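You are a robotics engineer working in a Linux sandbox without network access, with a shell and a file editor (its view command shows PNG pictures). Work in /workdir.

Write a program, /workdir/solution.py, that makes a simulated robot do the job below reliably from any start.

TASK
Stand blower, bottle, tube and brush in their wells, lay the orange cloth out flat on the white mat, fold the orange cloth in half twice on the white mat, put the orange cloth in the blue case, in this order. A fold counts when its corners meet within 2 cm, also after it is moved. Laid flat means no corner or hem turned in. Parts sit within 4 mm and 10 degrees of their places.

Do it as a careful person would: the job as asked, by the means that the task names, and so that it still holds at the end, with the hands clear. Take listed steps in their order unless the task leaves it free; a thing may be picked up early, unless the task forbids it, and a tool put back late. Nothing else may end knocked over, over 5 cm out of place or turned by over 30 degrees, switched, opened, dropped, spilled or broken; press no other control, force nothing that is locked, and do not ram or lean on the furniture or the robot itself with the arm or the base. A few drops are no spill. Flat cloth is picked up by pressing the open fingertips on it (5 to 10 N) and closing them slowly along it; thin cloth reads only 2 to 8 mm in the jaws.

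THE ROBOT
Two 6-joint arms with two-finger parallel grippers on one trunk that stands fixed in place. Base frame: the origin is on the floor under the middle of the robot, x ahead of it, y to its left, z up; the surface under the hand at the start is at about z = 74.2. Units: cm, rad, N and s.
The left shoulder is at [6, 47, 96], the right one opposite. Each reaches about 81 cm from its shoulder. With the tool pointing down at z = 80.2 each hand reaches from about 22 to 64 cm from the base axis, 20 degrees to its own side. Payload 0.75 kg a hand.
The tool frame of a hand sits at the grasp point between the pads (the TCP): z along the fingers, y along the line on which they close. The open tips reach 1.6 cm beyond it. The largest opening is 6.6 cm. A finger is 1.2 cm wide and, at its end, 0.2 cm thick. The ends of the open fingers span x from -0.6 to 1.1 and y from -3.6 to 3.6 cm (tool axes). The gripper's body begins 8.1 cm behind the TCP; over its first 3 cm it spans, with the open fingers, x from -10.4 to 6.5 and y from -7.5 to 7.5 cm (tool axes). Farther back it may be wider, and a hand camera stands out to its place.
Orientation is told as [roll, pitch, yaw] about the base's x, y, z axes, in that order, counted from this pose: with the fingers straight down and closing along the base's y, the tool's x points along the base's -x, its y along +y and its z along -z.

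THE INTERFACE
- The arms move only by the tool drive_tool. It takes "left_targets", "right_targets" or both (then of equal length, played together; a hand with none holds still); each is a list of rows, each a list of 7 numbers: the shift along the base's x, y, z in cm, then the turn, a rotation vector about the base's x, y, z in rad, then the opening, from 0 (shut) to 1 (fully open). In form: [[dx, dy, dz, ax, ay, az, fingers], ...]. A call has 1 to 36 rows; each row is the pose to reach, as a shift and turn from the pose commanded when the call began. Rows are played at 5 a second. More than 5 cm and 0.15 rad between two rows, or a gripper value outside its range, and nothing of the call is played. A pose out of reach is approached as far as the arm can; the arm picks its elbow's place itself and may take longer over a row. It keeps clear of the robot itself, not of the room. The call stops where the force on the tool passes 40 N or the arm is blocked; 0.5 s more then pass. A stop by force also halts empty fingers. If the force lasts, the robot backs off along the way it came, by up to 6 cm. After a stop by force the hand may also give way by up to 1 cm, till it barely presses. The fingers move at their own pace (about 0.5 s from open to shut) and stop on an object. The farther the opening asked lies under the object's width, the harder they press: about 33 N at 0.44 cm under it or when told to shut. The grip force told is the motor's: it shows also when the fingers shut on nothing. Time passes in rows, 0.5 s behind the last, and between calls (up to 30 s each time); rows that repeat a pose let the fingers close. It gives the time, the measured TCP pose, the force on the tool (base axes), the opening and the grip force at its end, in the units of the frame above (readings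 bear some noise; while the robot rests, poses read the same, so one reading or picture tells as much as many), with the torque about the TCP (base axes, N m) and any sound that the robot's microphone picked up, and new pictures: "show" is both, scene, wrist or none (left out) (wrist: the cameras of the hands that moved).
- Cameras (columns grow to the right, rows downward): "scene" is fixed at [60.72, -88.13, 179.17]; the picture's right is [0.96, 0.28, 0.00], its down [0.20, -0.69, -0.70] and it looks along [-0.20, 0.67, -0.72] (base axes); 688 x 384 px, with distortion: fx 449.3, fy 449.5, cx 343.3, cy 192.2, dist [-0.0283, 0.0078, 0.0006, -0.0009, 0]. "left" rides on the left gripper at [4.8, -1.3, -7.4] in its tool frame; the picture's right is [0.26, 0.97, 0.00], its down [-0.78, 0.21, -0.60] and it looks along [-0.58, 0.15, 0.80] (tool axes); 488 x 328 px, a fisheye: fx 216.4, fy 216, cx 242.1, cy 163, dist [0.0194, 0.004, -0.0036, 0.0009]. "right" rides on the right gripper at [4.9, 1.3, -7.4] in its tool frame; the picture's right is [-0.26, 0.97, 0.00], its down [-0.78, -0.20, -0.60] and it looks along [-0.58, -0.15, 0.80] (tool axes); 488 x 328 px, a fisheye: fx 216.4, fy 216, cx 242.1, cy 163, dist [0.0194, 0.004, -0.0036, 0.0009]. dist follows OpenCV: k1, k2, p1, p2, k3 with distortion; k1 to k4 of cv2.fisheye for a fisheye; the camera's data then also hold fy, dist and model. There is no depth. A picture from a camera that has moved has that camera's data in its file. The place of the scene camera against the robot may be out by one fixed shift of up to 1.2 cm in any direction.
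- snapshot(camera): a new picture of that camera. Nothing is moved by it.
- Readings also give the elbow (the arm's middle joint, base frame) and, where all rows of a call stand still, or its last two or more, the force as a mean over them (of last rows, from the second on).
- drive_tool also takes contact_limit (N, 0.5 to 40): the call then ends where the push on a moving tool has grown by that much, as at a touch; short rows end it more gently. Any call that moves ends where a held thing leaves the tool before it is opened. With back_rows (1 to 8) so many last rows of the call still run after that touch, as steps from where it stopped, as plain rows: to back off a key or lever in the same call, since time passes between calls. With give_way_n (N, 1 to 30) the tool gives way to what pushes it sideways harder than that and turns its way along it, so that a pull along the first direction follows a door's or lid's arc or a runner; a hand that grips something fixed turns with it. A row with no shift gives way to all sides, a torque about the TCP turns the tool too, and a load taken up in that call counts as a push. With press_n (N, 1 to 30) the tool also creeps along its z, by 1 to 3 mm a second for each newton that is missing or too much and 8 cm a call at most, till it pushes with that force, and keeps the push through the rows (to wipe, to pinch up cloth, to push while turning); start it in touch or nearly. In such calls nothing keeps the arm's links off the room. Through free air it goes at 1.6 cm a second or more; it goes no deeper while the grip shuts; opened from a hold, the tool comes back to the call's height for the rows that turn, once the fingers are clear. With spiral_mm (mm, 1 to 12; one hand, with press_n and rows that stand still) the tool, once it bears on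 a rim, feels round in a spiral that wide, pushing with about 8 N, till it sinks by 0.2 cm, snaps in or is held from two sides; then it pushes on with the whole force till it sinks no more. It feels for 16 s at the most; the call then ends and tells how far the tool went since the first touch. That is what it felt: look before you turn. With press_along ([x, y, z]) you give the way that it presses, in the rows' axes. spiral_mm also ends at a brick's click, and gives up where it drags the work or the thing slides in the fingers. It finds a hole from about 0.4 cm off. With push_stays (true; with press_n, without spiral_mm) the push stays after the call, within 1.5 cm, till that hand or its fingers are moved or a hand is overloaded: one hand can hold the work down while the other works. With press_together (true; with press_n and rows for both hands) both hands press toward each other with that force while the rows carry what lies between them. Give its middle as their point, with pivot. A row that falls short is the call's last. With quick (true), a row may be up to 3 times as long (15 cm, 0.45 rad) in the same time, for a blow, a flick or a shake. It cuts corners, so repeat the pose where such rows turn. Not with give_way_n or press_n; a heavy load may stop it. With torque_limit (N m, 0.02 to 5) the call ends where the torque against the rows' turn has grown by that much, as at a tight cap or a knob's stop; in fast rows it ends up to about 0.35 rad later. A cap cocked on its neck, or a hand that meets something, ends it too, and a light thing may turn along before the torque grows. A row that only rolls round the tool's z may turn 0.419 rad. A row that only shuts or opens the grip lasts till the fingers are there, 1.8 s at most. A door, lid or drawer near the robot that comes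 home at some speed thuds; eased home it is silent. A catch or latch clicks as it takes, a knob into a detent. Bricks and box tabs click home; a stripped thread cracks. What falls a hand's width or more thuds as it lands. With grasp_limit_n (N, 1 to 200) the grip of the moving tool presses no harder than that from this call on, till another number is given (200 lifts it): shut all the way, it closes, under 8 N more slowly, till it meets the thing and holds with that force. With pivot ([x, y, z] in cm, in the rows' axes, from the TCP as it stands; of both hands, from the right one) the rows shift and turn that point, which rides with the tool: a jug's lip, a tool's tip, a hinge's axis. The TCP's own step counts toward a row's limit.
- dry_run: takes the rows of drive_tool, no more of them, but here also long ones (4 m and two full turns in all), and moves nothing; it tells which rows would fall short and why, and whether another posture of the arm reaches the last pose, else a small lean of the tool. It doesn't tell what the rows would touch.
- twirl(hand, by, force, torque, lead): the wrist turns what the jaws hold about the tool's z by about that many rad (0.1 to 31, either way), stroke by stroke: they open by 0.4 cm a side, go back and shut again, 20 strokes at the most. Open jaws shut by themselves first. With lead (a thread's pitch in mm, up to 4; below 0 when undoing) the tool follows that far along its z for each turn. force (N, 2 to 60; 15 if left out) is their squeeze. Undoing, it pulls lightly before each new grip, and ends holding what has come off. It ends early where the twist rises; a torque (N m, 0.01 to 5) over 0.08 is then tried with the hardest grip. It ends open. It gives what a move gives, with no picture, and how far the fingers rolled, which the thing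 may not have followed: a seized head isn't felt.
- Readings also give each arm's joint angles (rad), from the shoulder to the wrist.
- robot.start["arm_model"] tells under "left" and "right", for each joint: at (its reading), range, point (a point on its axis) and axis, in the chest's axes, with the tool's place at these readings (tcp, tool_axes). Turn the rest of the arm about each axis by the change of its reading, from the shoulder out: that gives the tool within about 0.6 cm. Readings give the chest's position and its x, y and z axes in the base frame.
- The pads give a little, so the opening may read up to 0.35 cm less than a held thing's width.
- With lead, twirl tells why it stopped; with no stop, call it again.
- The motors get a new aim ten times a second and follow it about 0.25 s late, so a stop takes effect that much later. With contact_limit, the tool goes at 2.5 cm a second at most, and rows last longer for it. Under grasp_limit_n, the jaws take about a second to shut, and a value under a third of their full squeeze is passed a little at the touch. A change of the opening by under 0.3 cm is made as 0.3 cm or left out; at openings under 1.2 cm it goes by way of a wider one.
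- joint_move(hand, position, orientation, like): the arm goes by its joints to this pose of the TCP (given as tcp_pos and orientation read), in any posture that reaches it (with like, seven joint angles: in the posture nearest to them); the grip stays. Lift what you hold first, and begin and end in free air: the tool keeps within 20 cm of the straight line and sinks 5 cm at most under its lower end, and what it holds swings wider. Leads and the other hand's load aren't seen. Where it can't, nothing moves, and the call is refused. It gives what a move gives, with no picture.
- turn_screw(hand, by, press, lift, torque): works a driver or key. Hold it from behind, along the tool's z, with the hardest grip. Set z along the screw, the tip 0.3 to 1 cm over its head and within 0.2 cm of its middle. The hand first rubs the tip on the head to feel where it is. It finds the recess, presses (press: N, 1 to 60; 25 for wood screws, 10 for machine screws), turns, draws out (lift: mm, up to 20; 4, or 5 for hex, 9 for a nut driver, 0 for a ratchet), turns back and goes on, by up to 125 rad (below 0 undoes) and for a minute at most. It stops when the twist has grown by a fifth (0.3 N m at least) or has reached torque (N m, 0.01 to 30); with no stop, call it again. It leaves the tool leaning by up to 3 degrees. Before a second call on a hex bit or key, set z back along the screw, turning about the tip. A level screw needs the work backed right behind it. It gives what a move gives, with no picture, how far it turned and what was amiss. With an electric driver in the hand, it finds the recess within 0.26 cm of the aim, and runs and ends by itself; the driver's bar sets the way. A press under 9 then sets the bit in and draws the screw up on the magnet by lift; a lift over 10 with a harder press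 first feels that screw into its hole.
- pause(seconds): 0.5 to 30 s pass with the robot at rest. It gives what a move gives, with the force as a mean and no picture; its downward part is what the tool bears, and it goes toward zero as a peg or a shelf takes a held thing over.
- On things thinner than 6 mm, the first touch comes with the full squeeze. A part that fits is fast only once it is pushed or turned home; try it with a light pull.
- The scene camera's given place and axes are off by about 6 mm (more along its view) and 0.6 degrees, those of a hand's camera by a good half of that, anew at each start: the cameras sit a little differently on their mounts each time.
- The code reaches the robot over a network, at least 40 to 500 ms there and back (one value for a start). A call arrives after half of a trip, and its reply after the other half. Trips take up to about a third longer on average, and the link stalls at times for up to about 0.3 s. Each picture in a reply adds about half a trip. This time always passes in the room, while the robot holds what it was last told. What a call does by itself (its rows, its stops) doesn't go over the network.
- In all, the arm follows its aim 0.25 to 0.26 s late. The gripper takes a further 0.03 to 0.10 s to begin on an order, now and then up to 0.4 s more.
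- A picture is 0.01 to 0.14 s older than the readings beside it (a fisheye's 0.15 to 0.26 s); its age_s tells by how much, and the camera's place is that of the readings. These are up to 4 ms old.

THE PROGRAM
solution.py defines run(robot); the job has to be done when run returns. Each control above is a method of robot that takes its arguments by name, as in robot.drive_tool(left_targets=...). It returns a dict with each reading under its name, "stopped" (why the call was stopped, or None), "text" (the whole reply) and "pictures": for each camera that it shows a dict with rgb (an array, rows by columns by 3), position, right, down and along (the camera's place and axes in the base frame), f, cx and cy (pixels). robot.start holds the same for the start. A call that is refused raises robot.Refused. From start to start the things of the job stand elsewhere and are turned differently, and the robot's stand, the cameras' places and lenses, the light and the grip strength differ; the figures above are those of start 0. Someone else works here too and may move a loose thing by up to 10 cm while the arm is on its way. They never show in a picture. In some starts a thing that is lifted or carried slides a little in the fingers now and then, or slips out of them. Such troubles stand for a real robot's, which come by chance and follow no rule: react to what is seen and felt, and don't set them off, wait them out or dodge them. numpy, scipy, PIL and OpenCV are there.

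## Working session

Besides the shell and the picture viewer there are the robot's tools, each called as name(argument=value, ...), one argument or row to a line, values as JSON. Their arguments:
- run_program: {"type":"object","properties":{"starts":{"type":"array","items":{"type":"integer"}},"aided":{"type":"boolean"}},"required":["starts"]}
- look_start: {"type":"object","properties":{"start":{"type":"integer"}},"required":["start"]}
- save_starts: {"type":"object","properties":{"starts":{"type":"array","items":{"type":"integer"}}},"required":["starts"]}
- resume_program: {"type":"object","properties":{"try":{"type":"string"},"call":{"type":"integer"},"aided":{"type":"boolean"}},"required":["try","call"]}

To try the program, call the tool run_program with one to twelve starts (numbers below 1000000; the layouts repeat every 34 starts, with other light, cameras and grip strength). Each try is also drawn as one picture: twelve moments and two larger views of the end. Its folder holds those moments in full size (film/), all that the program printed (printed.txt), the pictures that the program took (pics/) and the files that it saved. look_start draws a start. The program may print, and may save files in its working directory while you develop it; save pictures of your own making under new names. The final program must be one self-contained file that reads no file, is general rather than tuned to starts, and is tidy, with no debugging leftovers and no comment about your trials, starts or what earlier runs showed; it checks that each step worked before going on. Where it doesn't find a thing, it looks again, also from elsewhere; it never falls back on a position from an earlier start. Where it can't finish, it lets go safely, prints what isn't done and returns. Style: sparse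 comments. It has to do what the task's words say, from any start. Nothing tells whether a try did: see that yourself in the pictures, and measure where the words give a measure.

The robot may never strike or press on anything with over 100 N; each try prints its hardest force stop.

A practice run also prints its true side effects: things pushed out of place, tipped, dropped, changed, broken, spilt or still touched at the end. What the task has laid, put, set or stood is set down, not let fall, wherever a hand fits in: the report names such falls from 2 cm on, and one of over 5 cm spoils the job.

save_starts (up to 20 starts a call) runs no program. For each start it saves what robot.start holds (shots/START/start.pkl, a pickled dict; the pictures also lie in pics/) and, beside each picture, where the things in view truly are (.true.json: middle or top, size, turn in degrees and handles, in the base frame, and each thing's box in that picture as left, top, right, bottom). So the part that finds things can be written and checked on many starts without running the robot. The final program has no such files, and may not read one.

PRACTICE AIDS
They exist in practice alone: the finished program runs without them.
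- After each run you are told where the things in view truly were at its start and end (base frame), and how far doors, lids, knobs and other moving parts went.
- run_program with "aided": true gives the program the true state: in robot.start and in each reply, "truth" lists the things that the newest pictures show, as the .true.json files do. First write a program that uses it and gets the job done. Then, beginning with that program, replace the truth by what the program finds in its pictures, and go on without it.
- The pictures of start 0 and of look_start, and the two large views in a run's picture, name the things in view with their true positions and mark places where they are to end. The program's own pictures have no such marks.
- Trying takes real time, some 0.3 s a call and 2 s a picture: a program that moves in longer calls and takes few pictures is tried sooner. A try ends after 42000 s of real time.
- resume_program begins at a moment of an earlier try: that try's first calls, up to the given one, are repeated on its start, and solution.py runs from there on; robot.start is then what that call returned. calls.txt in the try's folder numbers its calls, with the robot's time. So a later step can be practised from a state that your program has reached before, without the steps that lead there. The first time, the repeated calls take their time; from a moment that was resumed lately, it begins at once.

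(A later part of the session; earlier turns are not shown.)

```bash
cd /workdir; ./show.sh 178 179 180
```

```text
== runs/178_start87
SEEN 0 VARIANT {'shift': [-0.45, -0.1]}
  down [ 0.39 -0.25  0.36 74.95  7.4 ] [ 0.26  0.33 -0.52 74.8   7.  ]
  down [ 0.13 -0.07 -0.04 74.92  8.  ] [ 0.11  0.01 -0.08 74.8   9.2 ]
  on       dx [0. 0. 0. 0.] dy [0. 0. 0. 0.] [(6.26, 0.0), (4.56, 0.1)] x [-0.53  0.04] z [0.72 0.6 ]
  right    dx [0.3 0.3 0.3 0.1] dy [-1.3 -1.3 -2.  -1.7] [(6.24, 0.0), (0.75, 5.7)] x [-0.36  0.32] z [0.72 0.53]
  lift     dx [0.1 0.1 0.4 0.1] dy [-2.3 -2.3 -2.4 -2. ] [(6.22, 0.1), (0.27, 32.9)] x [-0.44 -0.18] z [0.72 2.46]
  gather   dx [-1.8 -1.9  2.2  2.1] dy [-0.4 -0.2 -1.  -0.7] [(1.97, 0.3), (0.27, 33.2)] x [-0.3   0.52] z [0.82 1.8 ]
  sq 6     dx [-1.8 -1.9  2.3  2.1] dy [-0.4 -0.2 -0.9 -0.7] [(1.51, 5.6), (0.27, 32.9)] x [-0.33  0.52] z [0.72 1.8 ]
  sq 15    dx [-1.8 -1.9  2.3  2.1] dy [-0.4 -0.2 -1.  -0.7] [(1.34, 12.2), (0.27, 33.0)] x [-0.33  0.52] z [0.72 1.8 ]
  hang     0:(-12.5 2.5 2.5) 1:(-12.1 1.7 2.4) 2:(-15.5 3.4 4.5) 3:(-14.4 4.0 3.7) max 4.3 [1.26, 0.27] L (-12.6 2.7 16.1) top 92.5
  down     0:(-5.3 2.0 0.3) 1:(-4.7 1.9 0.1) 2:(-4.8 3.1 1.3) 3:(-4.9 3.4 0.2) max 1.7 [1.26, 0.29] L (7.4 2.5 1.5) top 77.2
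  FOLDED   0:(-3.7 2.5 0.3) 1:(-3.2 2.3 0.1) 2:(-3.0 3.5 1.3) 3:(-3.0 3.9 0.2) max 1.7 [2.01, 1.97] L (9.5 2.5 7.8) top 75.7
== runs/179_start87
SEEN 0 VARIANT {'shift': [-0.45, -0.1], 'ins': [1.6, 1.6], 'rise': 0.8, 'out': 1.0}
  down [ 0.39 -0.33  0.36 74.94  7.7 ] [ 0.16  0.3  -0.22 74.78  8.2 ]
  down [-0.16  0.11 -0.27 74.85  8.7 ] [ 0.23  0.12 -0.42 74.8   8.6 ]
  on       dx [0. 0. 0. 0.] dy [0. 0. 0. 0.] [(6.27, 0.0), (4.56, 0.1)] x [-0.86  0.12] z [0.65 0.6 ]
  right    dx [0.3 0.2 0.1 0. ] dy [-1.1 -1.1 -1.7 -1.4] [(6.0, 1.3), (0.26, 21.5)] x [-0.72  0.32] z [0.7  0.52]
  lift     dx [0.3 0.  0.2 0.1] dy [-1.7 -1.7 -1.5 -1.2] [(6.22, 0.1), (0.24, 21.1)] x [-0.75 -0.15] z [0.73 2.33]
  gather   dx [-1.6 -2.   2.5  2.5] dy [0.1 0.3 0.5 0.6] [(2.04, 0.1), (0.24, 21.3)] x [-0.61  0.42] z [0.77 1.71]
  rise     dx [-1.8 -1.9  2.2  2.2] dy [0.4 0.6 0.5 0.6] [(1.97, 0.1), (0.24, 21.1)] x [-0.56  0.42] z [0.78 1.71]
  sq 6     dx [-1.5 -1.8  4.   2.6] dy [0.2 0.6 1.9 1. ] [(0.37, 6.9), (0.24, 21.0)] x [-0.65  0.42] z [0.72 1.72]
  sq 15    dx [-1.5 -1.8  4.   2.6] dy [0.2 0.6 1.9 1. ] [(0.34, 15.5), (0.24, 21.2)] x [-0.67  0.42] z [0.7  1.72]
  hang     0:(-11.4 1.5 1.5) 1:(-9.6 3.7 4.8) 2:(-13.5 6.3 6.2) 3:(-12.8 5.5 4.7) max 7.0 [0.34, 0.24] L (-12.2 2.8 16.7) top 92.7
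  down     0:(-4.1 0.6 0.2) 1:(-3.2 3.0 0.1) 2:(-2.7 5.7 0.6) 3:(-4.3 4.5 0.2) max 5.3 [0.34, 0.26] L (7.5 2.6 1.2) top 79.1
  FOLDED   0:(-3.7 0.8 0.3) 1:(-2.7 3.2 0.2) 2:(-1.9 5.9 0.6) 3:(-3.4 4.8 0.3) max 5.4 [1.97, 2.02] L (9.5 2.9 7.7) top 77.9
== runs/180_start87
SEEN 0 VARIANT {'shift': [0.4, -0.1]}
  down [ 0.31 -0.21  0.28 74.92 10.1 ] [ 0.25  0.28 -0.46 74.82  8.  ]
  on       dx [0. 0. 0. 0.] dy [0. 0. 0. 0.] [(6.04, 1.1), (4.57, 0.6)] x [0.46 0.14] z [0.72 0.62]
  right    dx [0.2 0.1 0.2 0.1] dy [-0.8 -0.9 -1.7 -1.4] [(6.02, 0.6), (0.2, 30.4)] x [0.44 0.27] z [0.73 0.53]
  lift     dx [ 0.  -0.2  0.2  0.1] dy [-1.5 -1.8 -1.6 -1.3] [(6.0, 0.9), (0.2, 29.9)] x [ 0.4  -0.19] z [0.67 2.58]
  gather   dx [-1.5 -2.2  2.7  2.1] dy [-0.3  0.   0.5  0.2] [(1.89, 3.0), (0.2, 30.4)] x [0.46 0.16] z [0.73 1.7 ]
STOP 15 stopped in row 1 (left hand): the held thing left the tool; the commanded pose is now the measured one
  sq 6     dx [-1.4 -2.3  3.   2.1] dy [-0.3  0.2  0.7  0.2] [(1.22, 4.7), (0.2, 29.7)] x [0.69 0.16] z [0.7 1.7]
  sq 15    dx [-1.4 -2.3  3.   2.2] dy [-0.3  0.2  0.7  0.3] [(1.04, 14.4), (0.2, 30.0)] x [0.67 0.16] z [0.73 1.7 ]
  hang     0:(-6.5 -8.1 0.1) 1:(-10.0 3.5 3.9) 2:(-13.0 3.7 3.4) 3:(-11.2 -4.7 0.1) max 13.9 [1.0, 0.2] L (-11.6 2.0 16.3) top 92.7
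  down     0:(-3.9 -7.4 0.1) 1:(-3.4 5.0 0.1) 2:(-5.0 5.1 0.6) 3:(-11.3 -8.9 1.6) max 16.1 [1.0, 0.2] L (7.9 2.2 1.3) top 79.9
  FOLDED   0:(-3.9 -7.4 0.1) 1:(-2.7 5.1 0.1) 2:(-4.0 5.6 0.7) 3:(-11.6 -9.2 1.3) max 16.9 [2.02, 2.01] L (10.0 2.3 7.8) top 79.6
```

View /workdir/v/a.png

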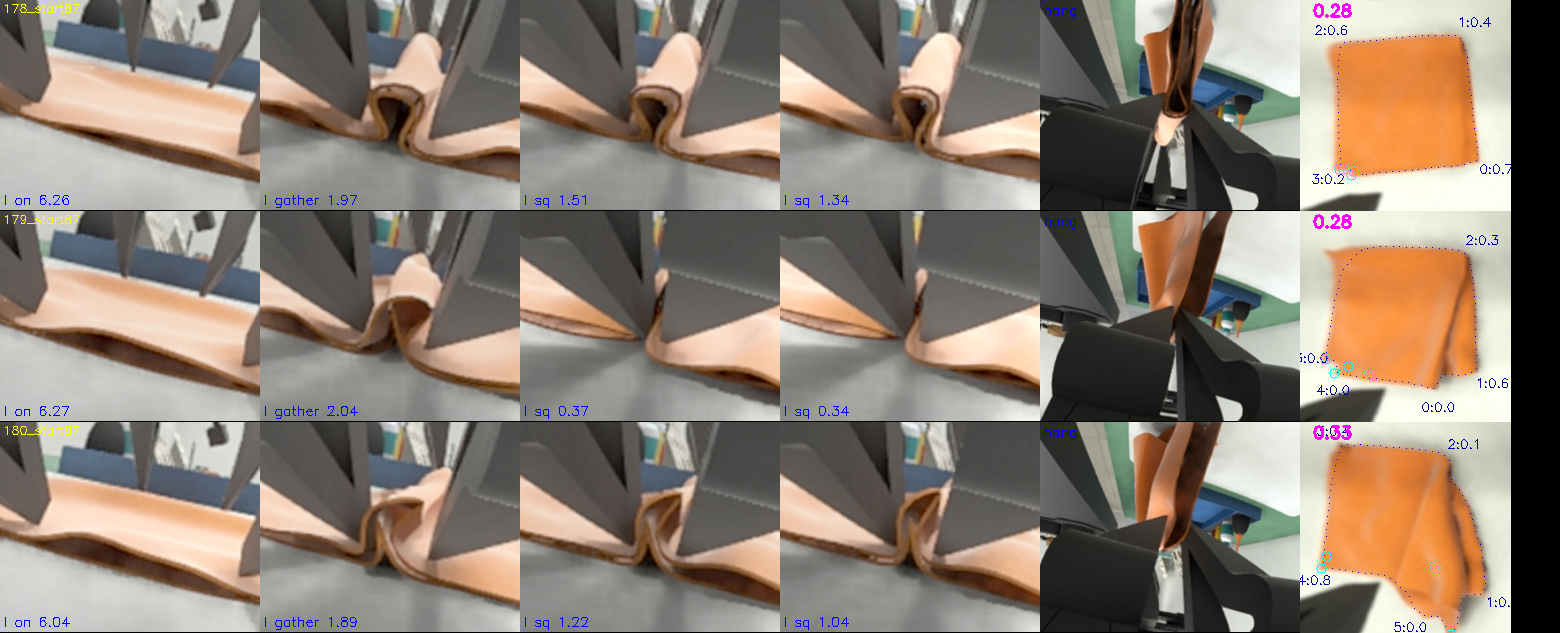

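```bash
cd /workdir && sed -n '/def second_fold/,/def in_case/p' src_bak13/g_fold.py; ls e*.py | tr '\n' ' '; for r in $(seq 117 146); do for d in runs/${r}_*; do [ -f $d/log.txt ] && echo "$(basename $d) $(grep -h VARIANT $d/log.txt | head -1 | sed 's/.*VARIANT//' | cut -c1-70) $(grep -h FOLDED $d/log.txt | head -1| cut -c11-95)"; done; done
```

```text
    def second_fold(self, outline):
        """The half is hung by its right end; the other end is laid down, and the held one brought back on to it."""
        left, right = self.arms
        edge, (u, v), held = Edge(outline), self.mat.R.T[:2], np.zeros(2)

        def is_held():
            held[:] = self.held_corner()
            log("  held", held, held_truly(self))  #D
            return right.opening > 0.07 and 0.7 < held[0] < 3.2 and 1.0 < held[1] < 3.8

        def carry(*places, **options):
            """Places are the right fingertips' point and how far both hands are turned up with the hanging cloth."""
            closing = edge.grip.closing - bearing(edge.along) + self.mat.yaw
            self.move({left: [left.hand(point + span * u, closing, (0.7 + up) * heading(closing - np.pi / 2)) for point, up in places],
                       right: [right.hand(point, bearing(v), (SCOOP - up) * v) for point, up in places]}, rest=3, **options)
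            if min(left.opening, right.opening) < 0.04:
                raise Lost("the cloth has slipped")

        self.take_edge(edge, 2.4, 1.3, is_held)
        span = (edge.pinched - outline.quad()[0]) @ edge.along - held[0] - 1
        log("  span", span, (edge.pinched - right.tip) @ edge.along + 0.3)  #D
        start = self.mat.point(self.hem_line() + 3, max(-17, -12 - self.mat.centre[1]))
        self.cloth_at = start + 5 * u + 13 * v
        carry((at_height(right.tip, MAT_Z + 7), 0.2), (start + 31 * UP, 0.4), step=1.5)
        tell(self, "hang"); snap(self, "hang"); log("  pull", left.force, right.force)  #D
        carry(*[(start + way * v + z * UP, 0.4) for way, z in ((1.6, 28), (6, 25), (16, 18), (22, 13.5))], step=1.5)
        tell(self, "laid"); snap(self, "laid")  #D
        goal = start + 6 * v - 3 * u
        for short, z, up in ((6, 8, 0.2), (2, 4, 0), (0, 1.3, 0)):
            goal = self.corner_near(goal, -unit(u + v), 4 + short / 2)
            carry((goal + (held[0] + 0.4) * u + (0.85 * held[1] + 0.2 + short) * v + z * UP, up), step=1)
        tell(self, "down"); wide(self, "down", right)  #D
        self.land([left], 3)
        self.slip_out(-v)
        tell(self, "free")  #D
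        self.unpinch({left: edge.grip})
        tell(self, "FOLDED"); wide(self, "free", right)  #D

    def in_case(self, outline):
e1.py e10.py e11.py e12.py e13.py e14.py e15.py e16.py e17.py e18.py e19.py e2.py e20.py e21.py e22.py e23.py e24.py e25.py e26.py e27.py e28.py e29.py e3.py e30.py e31.py e32.py e33.py e34.py e35.py e36.py e37.py e38.py e39.py e4.py e40.py e41.py e42.py e43.py e44.py e45.py e46.py e47.py e48.py e49.py e5.py e50.py e51.py e52.py e53.py e54.py e55.py e56.py e57.py e58.py e59.py e6.py e60.py e61.py e62.py e63.py e64.py e65.py e66.py e67.py e68.py e69.py e7.py e8.py e9.py ed.py 117_start87   0:(-6.5 -12.0 0.1) 1:(-10.8 -7.7 0.1) 2:(-11.6 -8.7 0.9) 3:(-11.6 -7.9 0.3) max 6.5 
118_start87  {}  0:(-10.0 -14.2 0.1) 1:(-10.9 -11.9 0.2) 2:(-8.2 -15.9 0.7) 3:(-9.9 -14.9 0.2) max 4.
119_start87  {'two': 0, 'hem': 4.0, 'w': 4.5, 'press': 9, 'top': 19}  0:(2.4 -1.0 0.1) 1:(-10.9 -9.6 2.0) 2:(-12.7 -9.4 1.8) 3:(-10.5 -14.1 1.1) max 18.4 
120_start87  {'two': 0, 'hem': 6.5, 'w': 6.0, 'press': 9, 'top': 19}  0:(-7.9 -11.4 1.2) 1:(-8.0 -7.1 0.1) 2:(-10.3 -7.1 1.5) 3:(-6.8 -10.1 1.4) max 4.9 [
121_start87  {'two': 0, 'hem': 2.5, 'w': 6.0, 'press': 9, 'top': 19}  0:(-15.1 -4.3 0.1) 1:(-13.5 -5.9 0.1) 2:(-18.5 -5.4 0.9) 3:(-18.0 -5.0 0.1) max 5.1 
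122_start87  {} 
123_start87  {'al': 4, 'flap': 4, 'lean': 0.45} 
124_start87  {}  0:(-6.5 -13.3 0.1) 1:(-7.6 -11.5 0.2) 2:(-9.2 -11.7 0.7) 3:(-9.1 -10.7 0.1) max 3.7 
125_start87  {}  0:(-9.6 -12.8 0.1) 1:(-10.7 -11.3 0.1) 2:(-9.1 -10.1 1.2) 3:(-10.6 -9.2 0.4) max 3.7
126_start87  {'taut': 0.6} 
127_start87  {}  0:(-11.6 -13.3 1.0) 1:(-11.6 -13.9 0.4) 2:(-11.2 -11.7 0.2) 3:(-11.3 -11.7 0.1) max 
128_start87  {'short': 1.8}  0:(-12.0 -11.4 1.4) 1:(-12.0 -12.1 0.8) 2:(-11.2 -11.4 0.3) 3:(-11.3 -11.5 0.1) max 
129_start87  {'short': 1.5, 'flap': 3.0, 'low': 1.6, 'sweep': 4}  0:(-12.7 -9.4 0.9) 1:(-12.6 -10.7 0.8) 2:(-11.2 -11.2 0.5) 3:(-11.3 -11.3 0.2) max 2
130_start87  {'short': 1.2, 'low': 2.0, 'al': 5.5}  0:(-11.2 -5.0 0.8) 1:(-11.7 -11.3 1.6) 2:(-11.2 -11.4 0.9) 3:(-11.3 -11.6 0.2) max 6
131_start87  {}  0:(-12.1 -12.7 1.3) 1:(-12.1 -13.5 0.6) 2:(-11.6 -13.4 0.3) 3:(-11.7 -13.4 0.1) max 
132_start87  {'flap': 4.0, 'al': 7}  0:(-9.6 -9.7 4.8) 1:(-11.3 -14.7 0.6) 2:(-10.9 -13.6 0.2) 3:(-11.1 -13.5 0.1) max 6.
133_start87  {'flap': 2.7, 'short': 0.2, 'sweep': 4}  0:(-10.1 -14.0 0.7) 1:(-11.1 -14.8 0.4) 2:(-11.2 -12.1 0.3) 3:(-11.3 -12.1 0.1) max 
134_start87  {'f': 'hang'}  0:(-11.8 -17.8 0.2) 1:(-12.2 -16.0 0.1) 2:(-9.9 -14.4 2.5) 3:(-9.2 -15.9 0.6) max 4.
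135_start87  {'flap': 2.3, 'short': 0.6, 'sweep': 2.4, 'low': 1.3, 'dx': 0.3}  0:(-11.6 -10.2 0.6) 1:(-12.1 -13.0 0.3) 2:(-11.8 -11.4 0.3) 3:(-11.8 -11.5 0.1) max 
136_start87  {'flap': 2.7, 'short': 0.8, 'sweep': 2.7, 'low': 1.3, 'dx': 0.3}  0:(-14.8 5.9 0.3) 1:(-7.4 -4.2 0.4) 2:(-11.1 -11.3 1.2) 3:(-11.3 -11.5 0.2) max 17.7
137_start87  {'flap': 2.7, 'short': 0.8, 'sweep': 2.7, 'low': 1.3, 'dx': 0.3, 'al'  0:(-11.9 -10.6 1.1) 1:(-11.6 -12.2 1.0) 2:(-11.3 -11.5 0.3) 3:(-11.4 -11.5 0.1) max 
138_start87  {'flap': 3.1, 'short': 1.0, 'sweep': 3.3, 'low': 1.3, 'dx': 0.3, 'al'  0:(-12.1 -10.7 1.6) 1:(-11.8 -12.0 1.2) 2:(-11.3 -11.5 0.3) 3:(-11.4 -11.6 0.1) max 
139_start102  {'drag': 1}  0:(-9.2 -11.8 1.5) 1:(-8.9 -9.2 1.3) 2:(-10.8 -12.2 0.1) 3:(-10.9 -11.8 0.8) max 3.7
139_start103  {'drag': 0} 
139_start104  {'drag': 0}  0:(-14.9 -6.8 1.8) 1:(-14.1 -13.9 4.1) 2:(-17.9 -15.3 0.6) 3:(-17.9 -14.9 0.1) max 9
139_start106  {'drag': 0}  0:(-10.8 -14.1 0.7) 1:(-9.6 -15.4 0.1) 2:(-11.2 -13.4 0.7) 3:(-11.4 -13.3 0.6) max 2
139_start107  {'drag': 0}  0:(-15.5 -14.0 0.8) 1:(-15.6 -9.9 0.8) 2:(-16.8 -10.8 0.1) 3:(-17.1 -10.1 0.5) max 4
139_start108  {'drag': 0}  0:(-15.7 -15.1 0.1) 1:(-12.1 -13.4 3.2) 2:(-12.4 -15.9 0.4) 3:(-16.0 -15.4 0.2) max 
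139_start109  {'drag': 0}  0:(-12.0 -11.9 2.4) 1:(-16.2 -10.6 0.1) 2:(-16.1 -11.4 0.5) 3:(-13.7 -14.2 0.1) max 
139_start110  {'drag': 1}  0:(-17.2 -11.6 0.1) 1:(-14.5 -11.7 0.9) 2:(-14.5 -12.8 2.3) 3:(-17.3 -11.3 1.0) max 
139_start111  {'drag': 1} 
139_start112  {'drag': 1}  0:(-15.3 -10.3 2.3) 1:(-16.2 -12.0 0.6) 2:(-16.4 -11.9 0.6) 3:(-16.2 -11.7 0.1) max 
139_start113  {'drag': 0} 
139_start120  {'drag': 0} 
140_start87  {} 
141_start87  {'r': 12.5} 
142_start87  {'r': 11, 'off': 5} 
143_start87  {}  0:(-8.5 -4.2 0.1) 1:(-6.2 3.3 0.2) 2:(-4.2 4.4 0.5) 3:(-9.7 -3.2 0.3) max 9.6 [1.97,
144_start87  {'way': -1}  0:(5.0 -4.6 0.1) 1:(1.0 2.7 0.1) 2:(-1.7 4.6 0.1) 3:(0.7 -2.3 0.1) max 11.4 [2.01, 2
145_start87  {'ang': 1.65} 
146_start87  {'sq': 200}  0:(-8.7 1.7 0.1) 1:(-6.6 2.5 0.1) 2:(-4.8 3.6 1.4) 3:(-5.7 3.4 0.2) max 4.5 [1.94, 1
```

```bash
cd /workdir && cp e69.py e70.py && python3 - <<'E'
from ed import *
s=open('e70.py').read()
a=s.index("    gath(c,[L],press,4.5,3)"); b=s.index("    first=(c.left.tip")
s=s[:a]+"""    gath(c,[L],press,stop,4); sl(c,'gather',o0)
    p,S=L.pose; p=p+(MAT_Z+rise-L.tip[2])*UP; c.go(L,(p+.4*UP,S),step=1); c.go(L,(p,S),step=1)
    c.fingers({L:gap/6.6},3,grasp_limit_n=sq); sl(c,'soft',o0); near(c,'soft',L); y0=L.tip-R.tip
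    for k in (1,2):
        c.go(L,(p+k/2*out*across,S),step=.3); sl(c,'slide',o0); log('   slid',L.tip-R.tip-y0,L.force,R.force); near(c,'slide',L)
    c.fingers({L:0},2,grasp_limit_n=200); sl(c,'shut',o0); near(c,'shut',L)
"""+s[b:]
s=s.replace("w=(6.2,4.6),stop=2.0,rise=0,press=6,ins=(1.3,1.6),lean=(.88,.55)","w=(5.6,4.6),stop=2.4,rise=.9,press=6,ins=(2.6,1.6),lean=(.65,.65)").replace("sq=(6,15),out=0","sq=2,out=1.6,gap=.6").replace("v.rgb[65:195","v.rgb[45:175").replace("c.mat.point(8,-3)","c.mat.point(6,-3)")
open('e70.py','w').write(s)
E
./build.sh e70.py; echo '[{"shift":[-0.3,-0.1]},{"shift":[0.45,-0.1]},{"shift":[-0.15,-0.1],"sq":4}]' > queue.json
```

```text
(no output)
```

resume_program(
  try="147_start87",
  call=380,
  aided=true,
)

```text
start 87: the program ran to its end; ended at 641 s after 29 calls; force stops 0; side effects: none; picture: runs/181_start87/film.png
truly, at the start (base frame, cm): black air blower middle [51.4, 39.2, 79.4], turned -174.0 degrees; white spray bottle middle [42.5, 44.8, 79.1], turned 87.0 degrees; yellow swab tube middle [43.1, 33.6, 78.2], turned -69.0 degrees; red keyboard brush middle [61.8, 29.5, 78.6], turned -78.0 degrees; orange cloth middle [31.5, 41.8, 76.1], its own corners [[27.1, 40.1, 74.1], [35.9, 37.2, 74.1], [32.4, 35.3, 82.7], [29.9, 56.0, 74.3]], 22% lying open; white mat top [43.5, 6.0, 74.2], turned -90.0 degrees; blue case top [37.0, -27.5, 74.4], turned -90.0 degrees; blue case middle [40.2, -27.5, 75.5], turned -90.0 degrees
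truly, at the end (base frame, cm): black air blower middle [51.6, -19.5, 79.8], turned 100.0 degrees; white spray bottle middle [51.5, -25.9, 79.5], turned 16.0 degrees; yellow swab tube middle [51.6, -31.3, 78.6], turned -112.0 degrees; red keyboard brush middle [51.6, -36.1, 79.0], turned -122.0 degrees; orange cloth middle [44.3, 3.6, 74.7], its own corners [[36.4, 9.5, 74.5], [38.9, 10.5, 74.3], [39.4, 12.8, 75.2], [39.3, 12.7, 74.4]], 28% lying open; white mat top [43.5, 6.0, 74.2], turned -90.0 degrees; blue case top [37.0, -27.5, 74.4], turned -90.0 degrees; blue case middle [40.2, -27.5, 75.5], turned -90.0 degrees
```

resume_program(
  try="147_start87",
  call=380,
  aided=true,
)

```text
start 87: the program ran to its end; ended at 646 s after 28 calls; force stops 0; side effects: none; picture: runs/182_start87/film.png
truly, at the start (base frame, cm): black air blower middle [51.4, 39.2, 79.4], turned -174.0 degrees; white spray bottle middle [42.5, 44.8, 79.1], turned 87.0 degrees; yellow swab tube middle [43.1, 33.6, 78.2], turned -69.0 degrees; red keyboard brush middle [61.8, 29.5, 78.6], turned -78.0 degrees; orange cloth middle [31.5, 41.8, 76.1], its own corners [[27.1, 40.1, 74.1], [35.9, 37.2, 74.1], [32.4, 35.3, 82.7], [29.9, 56.0, 74.3]], 22% lying open; white mat top [43.5, 6.0, 74.2], turned -90.0 degrees; blue case top [37.0, -27.5, 74.4], turned -90.0 degrees; blue case middle [40.2, -27.5, 75.5], turned -90.0 degrees
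truly, at the end (base frame, cm): black air blower middle [51.6, -19.5, 79.8], turned 100.0 degrees; white spray bottle middle [51.5, -25.9, 79.5], turned 16.0 degrees; yellow swab tube middle [51.6, -31.3, 78.6], turned -112.0 degrees; red keyboard brush middle [51.6, -36.1, 79.0], turned -122.0 degrees; orange cloth middle [44.5, 3.4, 74.7], its own corners [[37.4, 9.2, 74.3], [39.3, 10.1, 74.3], [38.8, 12.3, 75.0], [37.4, 11.4, 74.4]], 28% lying open; white mat top [43.5, 6.0, 74.2], turned -90.0 degrees; blue case top [37.0, -27.5, 74.4], turned -90.0 degrees; blue case middle [40.2, -27.5, 75.5], turned -90.0 degrees
```

resume_program(
  try="147_start87",
  call=380,
  aided=true,
)

```text
start 87: the program ran to its end; ended at 643 s after 28 calls; force stops 0; side effects: none; picture: runs/183_start87/film.png
truly, at the start (base frame, cm): black air blower middle [51.4, 39.2, 79.4], turned -174.0 degrees; white spray bottle middle [42.5, 44.8, 79.1], turned 87.0 degrees; yellow swab tube middle [43.1, 33.6, 78.2], turned -69.0 degrees; red keyboard brush middle [61.8, 29.5, 78.6], turned -78.0 degrees; orange cloth middle [31.5, 41.8, 76.1], its own corners [[27.1, 40.1, 74.1], [35.9, 37.2, 74.1], [32.4, 35.3, 82.7], [29.9, 56.0, 74.3]], 22% lying open; white mat top [43.5, 6.0, 74.2], turned -90.0 degrees; blue case top [37.0, -27.5, 74.4], turned -90.0 degrees; blue case middle [40.2, -27.5, 75.5], turned -90.0 degrees
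truly, at the end (base frame, cm): black air blower middle [51.6, -19.5, 79.8], turned 100.0 degrees; white spray bottle middle [51.5, -25.9, 79.5], turned 16.0 degrees; yellow swab tube middle [51.6, -31.3, 78.6], turned -112.0 degrees; red keyboard brush middle [51.6, -36.1, 79.0], turned -122.0 degrees; orange cloth middle [45.1, 3.7, 74.7], its own corners [[37.0, 9.0, 74.3], [39.1, 10.0, 74.3], [39.2, 12.4, 75.2], [39.3, 12.4, 74.4]], 28% lying open; white mat top [43.5, 6.0, 74.2], turned -90.0 degrees; blue case top [37.0, -27.5, 74.4], turned -90.0 degrees; blue case middle [40.2, -27.5, 75.5], turned -90.0 degrees
```

```bash
cd /workdir; ./show.sh 181 182 183
```

```text
== runs/181_start87
SEEN 0 VARIANT {'shift': [-0.3, -0.1]}
  down [ 0.08 -0.05  0.07 74.76  8.  ] [ 0.11  0.32 -0.16 74.84  9.1 ]
  on       dx [0. 0. 0. 0.] dy [0. 0. 0. 0.] [(5.51, 0.0), (4.64, 0.1)] x [-0.2   0.24] z [0.56 0.64]
  right    dx [0.1 0.  0.3 0. ] dy [-0.9 -1.  -1.9 -1.4] [(5.51, 0.1), (0.24, 28.1)] x [-0.2   0.51] z [0.56 0.62]
  lift     dx [ 0.  -0.1  0.3  0. ] dy [-1.6 -1.7 -1.7 -1.2] [(5.47, 0.0), (0.24, 28.1)] x [-0.14  0.03] z [0.62 2.52]
  gather   dx [-1.3 -1.5  2.   2.1] dy [-0.7 -0.8 -0.2  0.3] [(2.36, 0.0), (0.24, 28.4)] x [ 0.04 -0.06] z [0.52 2.51]
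  soft     dx [-1.3 -1.7  2.4  2.5] dy [-0.7 -0.6  0.1  0.6] [(1.21, 3.8), (0.24, 27.8)] x [-0.07 -0.06] z [1.06 2.51]
  slide    dx [-1.3 -1.6  2.5  2.6] dy [-0.7 -0.6  0.3  0.8] [(1.21, 4.1), (0.24, 26.8)] x [-0.05 -0.06] z [0.93 2.51]
   slid [ 0.02  0.61 -0.14] [ 3.8 -5.1 -2.8] [ 3.2  4.7 -3.9]
STOP 18 stopped in row 5 (left hand): the held thing left the tool; the commanded pose is now the measured one
  slide    dx [-1.3 -2.7  3.4  3.5] dy [-0.6  0.5  1.4  1.8] [(0.61, 0.4), (0.24, 28.0)] x [ 0.35 -0.16] z [1.65 2.61]
   slid [0.52 1.5  0.48] [ 0.5 -0.1  0.3] [-0.2  0.1  0.2]
  shut     dx [-1.3 -2.7  3.4  3.6] dy [-0.6  0.6  1.4  1.9] [(0.37, 24.8), (0.24, 27.4)] x [ 0.24 -0.16] z [1.58 2.61]
  hang     0:(-13.2 2.7 1.4) 1:(-13.2 3.9 3.1) 2:(-16.2 5.2 3.9) 3:(-14.7 5.5 3.6) max 4.6 [0.37, 0.24] L (-14.0 2.7 15.8) top 91.9
  down     0:(-7.1 3.5 0.2) 1:(-4.6 4.5 0.1) 2:(-5.0 6.4 1.0) 3:(-4.7 6.5 0.2) max 3.8 [0.42, 0.24] L (6.3 2.1 1.7) top 77.8
  FOLDED   0:(-7.1 3.5 0.3) 1:(-4.6 4.5 0.1) 2:(-4.1 6.8 1.0) 3:(-4.2 6.7 0.2) max 4.5 [1.97, 2.01] L (8.4 2.6 7.7) top 76.2
== runs/182_start87
SEEN 0 VARIANT {'shift': [0.45, -0.1]}
  down [ 0.03 -0.29  0.3  74.84  9.5 ] [ 0.17  0.21 -0.23 74.8   7.8 ]
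  on       dx [0. 0. 0. 0.] dy [0. 0. 0. 0.] [(5.51, 0.3), (4.66, 0.1)] x [0.52 0.33] z [0.64 0.6 ]
  right    dx [0.1 0.  0.2 0.1] dy [-0.8 -0.9 -1.9 -1.4] [(5.51, 0.5), (0.24, 33.3)] x [0.53 0.51] z [0.64 0.59]
  lift     dx [ 0.  -0.2  0.3  0.1] dy [-1.3 -1.6 -1.8 -1.3] [(5.47, 0.1), (0.24, 33.5)] x [ 0.6  -0.05] z [0.6  2.58]
  gather   dx [-1.  -1.3  1.9  2. ] dy [-0.8 -1.  -0.3  0.2] [(2.45, 0.0), (0.22, 33.2)] x [ 0.84 -0.05] z [0.54 2.56]
  soft     dx [-1.3 -1.6  2.2  2.3] dy [-0.6 -0.6  0.   0.4] [(1.02, 13.1), (0.22, 33.4)] x [ 0.92 -0.05] z [1.17 2.56]
  slide    dx [-1.3 -1.8  2.1  2.2] dy [-0.6 -0.4  0.   0.4] [(1.02, 12.8), (0.22, 33.1)] x [ 0.63 -0.05] z [0.88 2.56]
   slid [-0.28  0.47 -0.29] [ 4.5 -5.1 -1.5] [ 3.2  4.3 -2.5]
STOP 17 stopped in row 6 (left hand): the held thing left the tool; the commanded pose is now the measured one
  slide    dx [-1.1 -1.9  3.7  2.8] dy [-0.6  0.   1.5  1.1] [(0.65, 0.7), (0.22, 33.3)] x [ 0.9  -0.11] z [0.99 2.67]
   slid [ 0.04  1.95 -0.29] [ 0.  -0.5 -0.1] [-0.3 -0.5  0.1]
  shut     dx [-1.1 -1.9  3.7  2.8] dy [-0.6  0.   1.5  1.1] [(0.37, 22.2), (0.22, 32.8)] x [ 0.92 -0.11] z [1.02 2.67]
  hang     0:(-12.6 2.9 1.8) 1:(-12.4 3.8 3.3) 2:(-15.8 4.9 3.5) 3:(-14.4 4.2 1.6) max 4.1 [0.37, 0.24] L (-13.8 2.8 15.7) top 91.9
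  down     0:(-6.3 3.6 0.1) 1:(-4.2 4.4 0.1) 2:(-4.7 6.9 0.7) 3:(-6.2 6.1 0.2) max 3.7 [0.39, 0.24] L (6.6 2.4 1.6) top 77.7
  FOLDED   0:(-6.1 3.2 0.1) 1:(-4.2 4.1 0.1) 2:(-4.7 6.3 0.8) 3:(-6.1 5.4 0.2) max 3.5 [1.97, 2.02] L (8.7 2.6 7.9) top 76.9
== runs/183_start87
SEEN 0 VARIANT {'shift': [-0.15, -0.1], 'sq': 4}
  down [-0.07 -0.21  0.09 74.77  8.5 ] [ 0.2   0.2  -0.27 74.76  8.4 ]
  on       dx [0. 0. 0. 0.] dy [0. 0. 0. 0.] [(5.49, 0.1), (4.56, 0.1)] x [-0.25  0.28] z [0.57 0.56]
  right    dx [ 0.1  0.1  0.2 -0.1] dy [-1.  -1.1 -1.6 -1.2] [(5.49, 0.0), (0.22, 30.4)] x [-0.25  0.46] z [0.57 0.59]
  lift     dx [ 0.  -0.1  0.3  0. ] dy [-1.6 -1.8 -1.5 -1.1] [(5.47, 0.1), (0.22, 30.5)] x [-0.18 -0.06] z [0.65 2.51]
  gather   dx [-1.1 -1.4  1.9  2. ] dy [-0.7 -0.9  0.1  0.5] [(2.41, 0.0), (0.22, 30.5)] x [ 0.08 -0.15] z [0.66 2.49]
  soft     dx [-1.3 -2.2  3.   3.1] dy [-0.6 -0.3  0.9  1.3] [(0.82, 3.2), (0.22, 29.6)] x [ 0.27 -0.15] z [1.22 2.49]
  slide    dx [-1.2 -2.3  2.9  3. ] dy [-0.6  0.   1.   1.4] [(0.83, 4.5), (0.22, 29.8)] x [-0.01 -0.15] z [0.99 2.5 ]
   slid [-0.28  0.36 -0.24] [ 4.5 -5.1 -1.5] [ 3.1  4.2 -3.6]
STOP 17 stopped in row 6 (left hand): the held thing left the tool; the commanded pose is now the measured one
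  slide    dx [-1.6 -3.1  2.7  2.8] dy [-0.1  0.8  1.1  1.5] [(0.61, 1.0), (0.22, 30.4)] x [-0.14 -0.16] z [0.8  2.62]
   slid [-0.4   1.5  -0.56] [ 0.3 -0.7  1.2] [-0.8 -0.4 -0.4]
  shut     dx [-1.6 -3.1  2.7  2.8] dy [-0.1  0.8  1.1  1.5] [(0.39, 25.1), (0.22, 30.0)] x [-0.12 -0.16] z [0.84 2.62]
  hang     0:(-13.7 3.3 2.1) 1:(-13.4 4.1 3.6) 2:(-17.4 5.5 4.3) 3:(-16.0 6.1 4.0) max 4.8 [0.39, 0.22] L (-14.3 2.7 15.8) top 92.3
  down     0:(-7.0 3.0 0.1) 1:(-4.7 3.9 0.1) 2:(-5.5 6.1 1.0) 3:(-5.2 6.3 0.2) max 3.8 [0.41, 0.22] L (6.2 2.3 1.5) top 77.9
  FOLDED   0:(-6.5 3.0 0.1) 1:(-4.4 4.0 0.1) 2:(-4.3 6.4 1.0) 3:(-4.2 6.4 0.2) max 4.1 [1.96, 2.02] L (8.3 2.5 7.8) top 76.7
```

View /workdir/v/a.png

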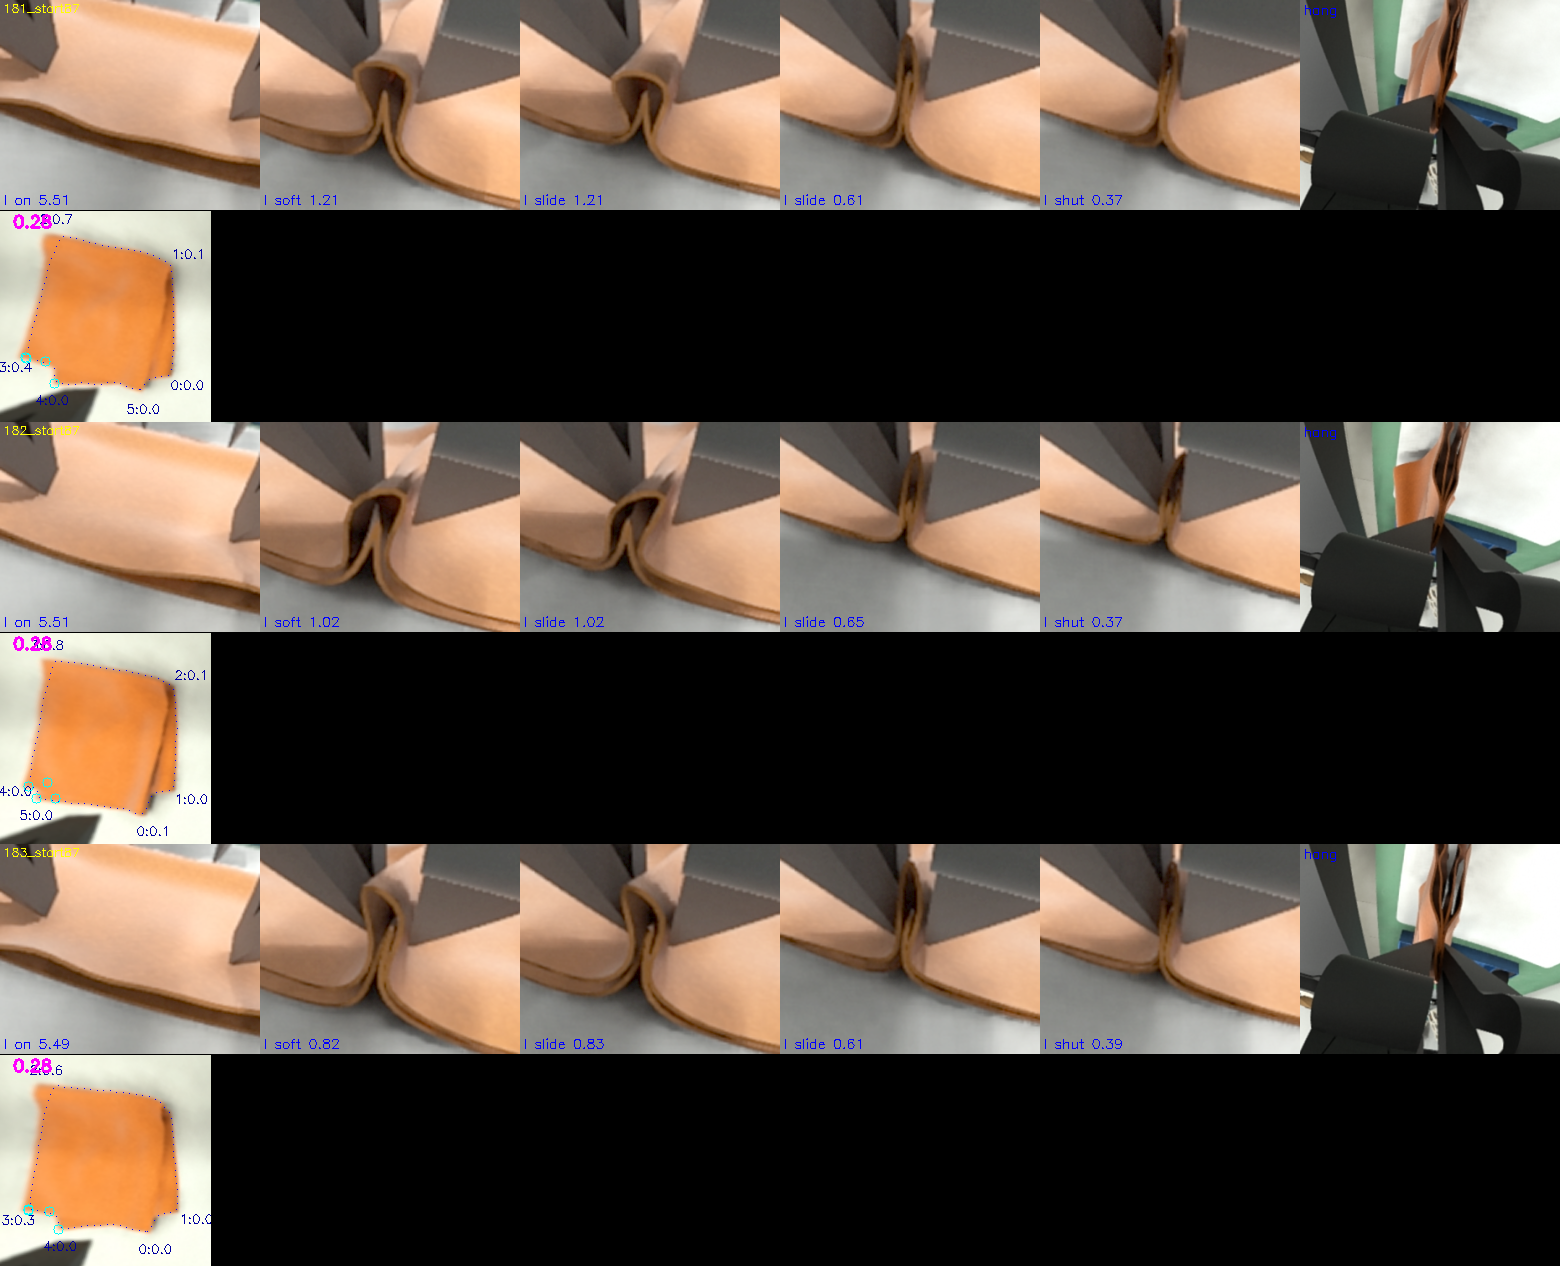

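```bash
cd /workdir && python3 mont.py 1 1 runs/123_start87/sheet.png runs/124_start87/sheet.png runs/131_start87/sheet.png runs/137_start87/sheet.png runs/138_start87/sheet.png; for r in 122 123 124 125; do echo == $r; tail -32 runs/${r}_start87/solution.py | head -22 | cut -c1-220 | grep -n "Grip\|def " ; grep -v "^SEEN" runs/${r}_start87/log.txt | cut -c1-170 | head -14; done
```

```text
== 122
3:def g_fold(c,o,al=2.5,flap=3.5,slope=.06,lean=.4,press=5,f2=2.4,upl=.4,end=.4):
6:    g=Grip(e.loose+al*e.along+(flap-w/2)*e.inward,bearing(e.inward),w,w/2*e.inward,lean*e.along,slope); assert c.can_take(R,g)
11:    def carry(*places,**k):
  down [ 0.03 -0.1   3.89 74.71 10.8 ]
  closing None [(0.31, 33.5)]
  pinched mid [32.62  9.8 ] 0:(-0.5 12.6 0.1) 1:(-0.4 12.6 0.3) 2:(0.0 -12.6 3.0) 3:(0.9 -12.6 0.3) pairs [ 0.22 25.45  2.85 25.34 25.47 25.33] [(0.31, 32.9)] top 77.4
  pinchR   0:(-11.7 16.7 0.1) 1:(-11.6 16.7 0.3) 2:(-11.2 -8.6 3.0) 3:(-10.3 -8.6 0.3) max 25.5 [6.58, 0.31] R (-8.8 -8.5 0.5) L (2.5 -9.9 10.1) top 77.4 [51.6, -19.5]
  down [ 0.19 -0.21 -1.79 74.74  8.  ]
  closing None [(0.0, 20.5)]
  pinched mid [32.79  9.55] 0:(-0.3 12.5 0.1) 1:(-0.2 12.5 0.3) 2:(-0.3 -12.6 2.9) 3:(0.7 -12.4 0.3) pairs [ 0.22 25.23  2.79 24.92 25.26 24.92] [(0.0, 20.0), (0.31, 33.3
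FAILED 606.5 Traceback (most recent call last):
  File "solution.py", line 2499, in record
    try: body(c)
         ~~~~^^^
  File "solution.py", line 2792, in body
    g_fold(c,o,**V)
    ~~~~~~^^^^^^^^^
== 123
3:def g_fold(c,o,al=2.5,flap=3.5,slope=.06,lean=.4,press=5,f2=2.4,upl=.4,end=.4):
6:    g=Grip(e.loose+al*e.along+(flap-w/2)*e.inward,bearing(e.inward),w,w/2*e.inward,lean*e.along,slope); assert c.can_take(R,g)
11:    def carry(*places,**k):
  down [-0.05 -0.2   3.48 74.69 10.2 ]
  closing None [(0.31, 33.1)]
  pinched mid [33.27  9.32] 0:(-1.0 13.4 0.1) 1:(-0.9 13.2 0.3) 2:(0.4 -13.2 1.2) 3:(1.3 -13.5 0.1) pairs [ 0.3  26.45  1.45 27.   26.66 26.79] [(0.31, 33.8)] top 76.5
  pinchR   0:(-11.5 17.0 0.1) 1:(-11.4 16.8 0.3) 2:(-10.1 -9.6 1.2) 3:(-9.2 -9.9 0.1) max 27.0 [6.58, 0.31] R (-6.9 -8.8 0.4) L (3.3 -9.4 10.1) top 76.5 [51.6, -19.5]
  down [ 0.26 -0.13 -1.34 74.78  6.7 ]
  closing None [(0.0, 25.4)]
  pinched mid [33.14  9.55] 0:(-0.7 13.1 0.1) 1:(-0.6 12.9 0.3) 2:(0.3 -12.9 1.2) 3:(1.1 -13.1 0.1) pairs [ 0.3  25.83  1.37 26.26 26.04 26.06] [(0.0, 25.6), (0.31, 33.0)
FAILED 606.3 Traceback (most recent call last):
  File "solution.py", line 2499, in record
    try: body(c)
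         ~~~~^^^
  File "solution.py", line 2792, in body
    g_fold(c,o,**V)
    ~~~~~~^^^^^^^^^
== 124
11:    def carry(*places,**k):
  down [ 0.42 -0.3  -1.13 74.77  6.  ]
  down [-0.04 -0.23 -2.12 74.7   7.1 ]
  closing None [(0.41, 9.9)]
  pinched mid [33.79  7.22] 0:(-0.7 14.7 0.1) 1:(-0.6 14.8 0.2) 2:(0.7 -14.9 1.0) 3:(0.5 -14.7 0.1) pairs [ 0.17 29.74  0.94 29.42 29.65 29.52] [(0.41, 10.5)] top 76.0
  pinched  0:(-10.7 16.2 0.1) 1:(-10.6 16.3 0.2) 2:(-9.3 -13.4 1.0) 3:(-9.5 -13.2 0.1) max 29.7 [0.41, 6.6] R (-12.9 -43.8 26.5) L (1.4 -10.3 0.6) top 76.0 [51.6, -19.5]
  lifted   0:(-10.7 16.2 0.1) 1:(-10.6 16.3 0.2) 2:(-9.3 -13.3 1.2) 3:(-9.6 -13.2 0.2) max 29.6 [0.37, 6.6] R (-9.7 -11.2 6.0) L (-0.6 -10.0 4.5) top 79.7 [51.6, -19.5]
  corner [ -9.66 -13.14]
  in       0:(-10.7 16.2 0.1) 1:(-10.6 16.3 0.2) 2:(-9.6 -13.2 0.9) 3:(-9.7 -13.1 0.4) max 29.5 [0.36, 6.6] R (-4.6 -8.3 2.7) L (0.3 -9.3 4.6) top 79.8 [51.6, -19.5]
  slid     0:(-10.7 16.2 0.1) 1:(-10.5 16.3 0.2) 2:(-10.4 -13.2 1.0) 3:(-10.2 -13.2 0.3) max 29.5 [0.37, 6.6] R (-5.0 -9.0 2.6) L (0.5 -10.8 2.3) top 77.5 [51.6, -19.5]
  shut     0:(-10.7 16.2 0.1) 1:(-10.5 16.3 0.2) 2:(-10.6 -12.6 2.1) 3:(-10.3 -12.8 1.5) max 29.1 [0.37, 1.53] R (-5.5 -10.4 2.0) L (0.5 -10.8 2.3) top 77.5 [51.6, -19.6]
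  held [3.45 5.05] [ 4.75 -1.9  -1.44  5.05 -1.33 -1.7 ] 0.0
  stop None
  combed   0:(-10.4 16.3 0.1) 1:(-10.2 16.4 0.2) 2:(-12.0 -12.1 2.6) 3:(-11.8 -12.6 1.5) max 29.1 [0.37, 0.31] R (-6.8 -11.3 1.8) L (-0.1 -11.2 2.2) top 77.4 [51.5, -19.6
  held [2.4  2.43] [ 4.99 -1.19 -0.91  5.19 -0.05 -1.31] [-7.8  4.   2.8] [ 6.3  1.4 -1.5]
== 125
10:    def carry(*places,**k):
  begin    0:(-11.4 17.5 0.1) 1:(-11.2 17.8 0.2) 2:(-11.2 -11.8 1.1) 3:(-11.3 -11.8 0.2) max 29.6 [6.6, 6.6] R (-2.5 -12.6 25.0) L (-2.5 18.3 26.0) top 75.3 [51.6, -19.5]
  sides [14.34 29.7  14.32 29.12] [0.31 0.24 0.1  0.38] 0.13
  down [ 0.06 -0.32 -1.35 74.79  5.1 ]
  closing None [(0.24, 33.2)]
  pinched mid [33.59  7.2 ] 0:(-0.3 14.7 0.1) 1:(-0.1 14.8 0.2) 2:(0.3 -14.8 1.1) 3:(0.0 -14.8 0.1) pairs [ 0.3  29.62  1.04 29.4  29.42 29.6 ] [(0.24, 32.9)] top 76.0
  pinched  0:(-10.5 16.1 0.1) 1:(-10.3 16.3 0.2) 2:(-9.9 -13.3 1.1) 3:(-10.2 -13.3 0.1) max 29.6 [0.24, 6.6] R (-12.8 -43.8 26.5) L (1.1 -10.6 0.5) top 76.0 [51.6, -19.5]
  lifted   0:(-10.4 16.1 0.1) 1:(-10.2 16.3 0.2) 2:(-10.3 -13.3 1.2) 3:(-10.6 -13.3 0.2) max 29.6 [0.24, 6.6] R (-9.7 -11.3 6.1) L (-0.7 -10.3 4.5) top 79.8 [51.6, -19.5]
  corner [-10.55 -13.3 ]
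  in       0:(-10.4 16.1 0.1) 1:(-10.2 16.3 0.2) 2:(-10.6 -13.1 0.9) 3:(-10.9 -13.0 0.2) max 29.4 [0.24, 6.6] R (-4.8 -8.5 2.7) L (0.0 -9.7 4.5) top 79.7 [51.6, -19.5]
  slid     0:(-10.1 16.1 0.1) 1:(-9.9 16.2 0.2) 2:(-10.8 -13.1 2.2) 3:(-12.3 -12.4 1.0) max 29.4 [0.24, 6.6] R (-9.0 -9.2 2.6) L (0.6 -11.0 2.6) top 77.8 [51.6, -19.5]
  shut     0:(-10.1 16.1 0.1) 1:(-9.9 16.2 0.2) 2:(-10.3 -12.2 4.1) 3:(-11.8 -12.0 2.5) max 28.7 [0.24, 0.24] R (-9.1 -10.3 2.1) L (0.6 -11.0 2.6) top 78.3 [51.6, -19.5]
  held [3.05 3.96] [ 1.12  0.22 -2.77  2.64 -0.82 -1.56] 33.6
  span 9.14 9.7
  hang     0:(-8.0 -17.7 2.6) 1:(-8.5 -17.2 3.5) 2:(-10.2 -19.8 32.8) 3:(-11.8 -20.2 31.5) max 30.4 [0.24, 0.24] R (-9.0 -18.8 30.1) L (0.2 -18.2 30.9) top 107.0 [51.5, -
```

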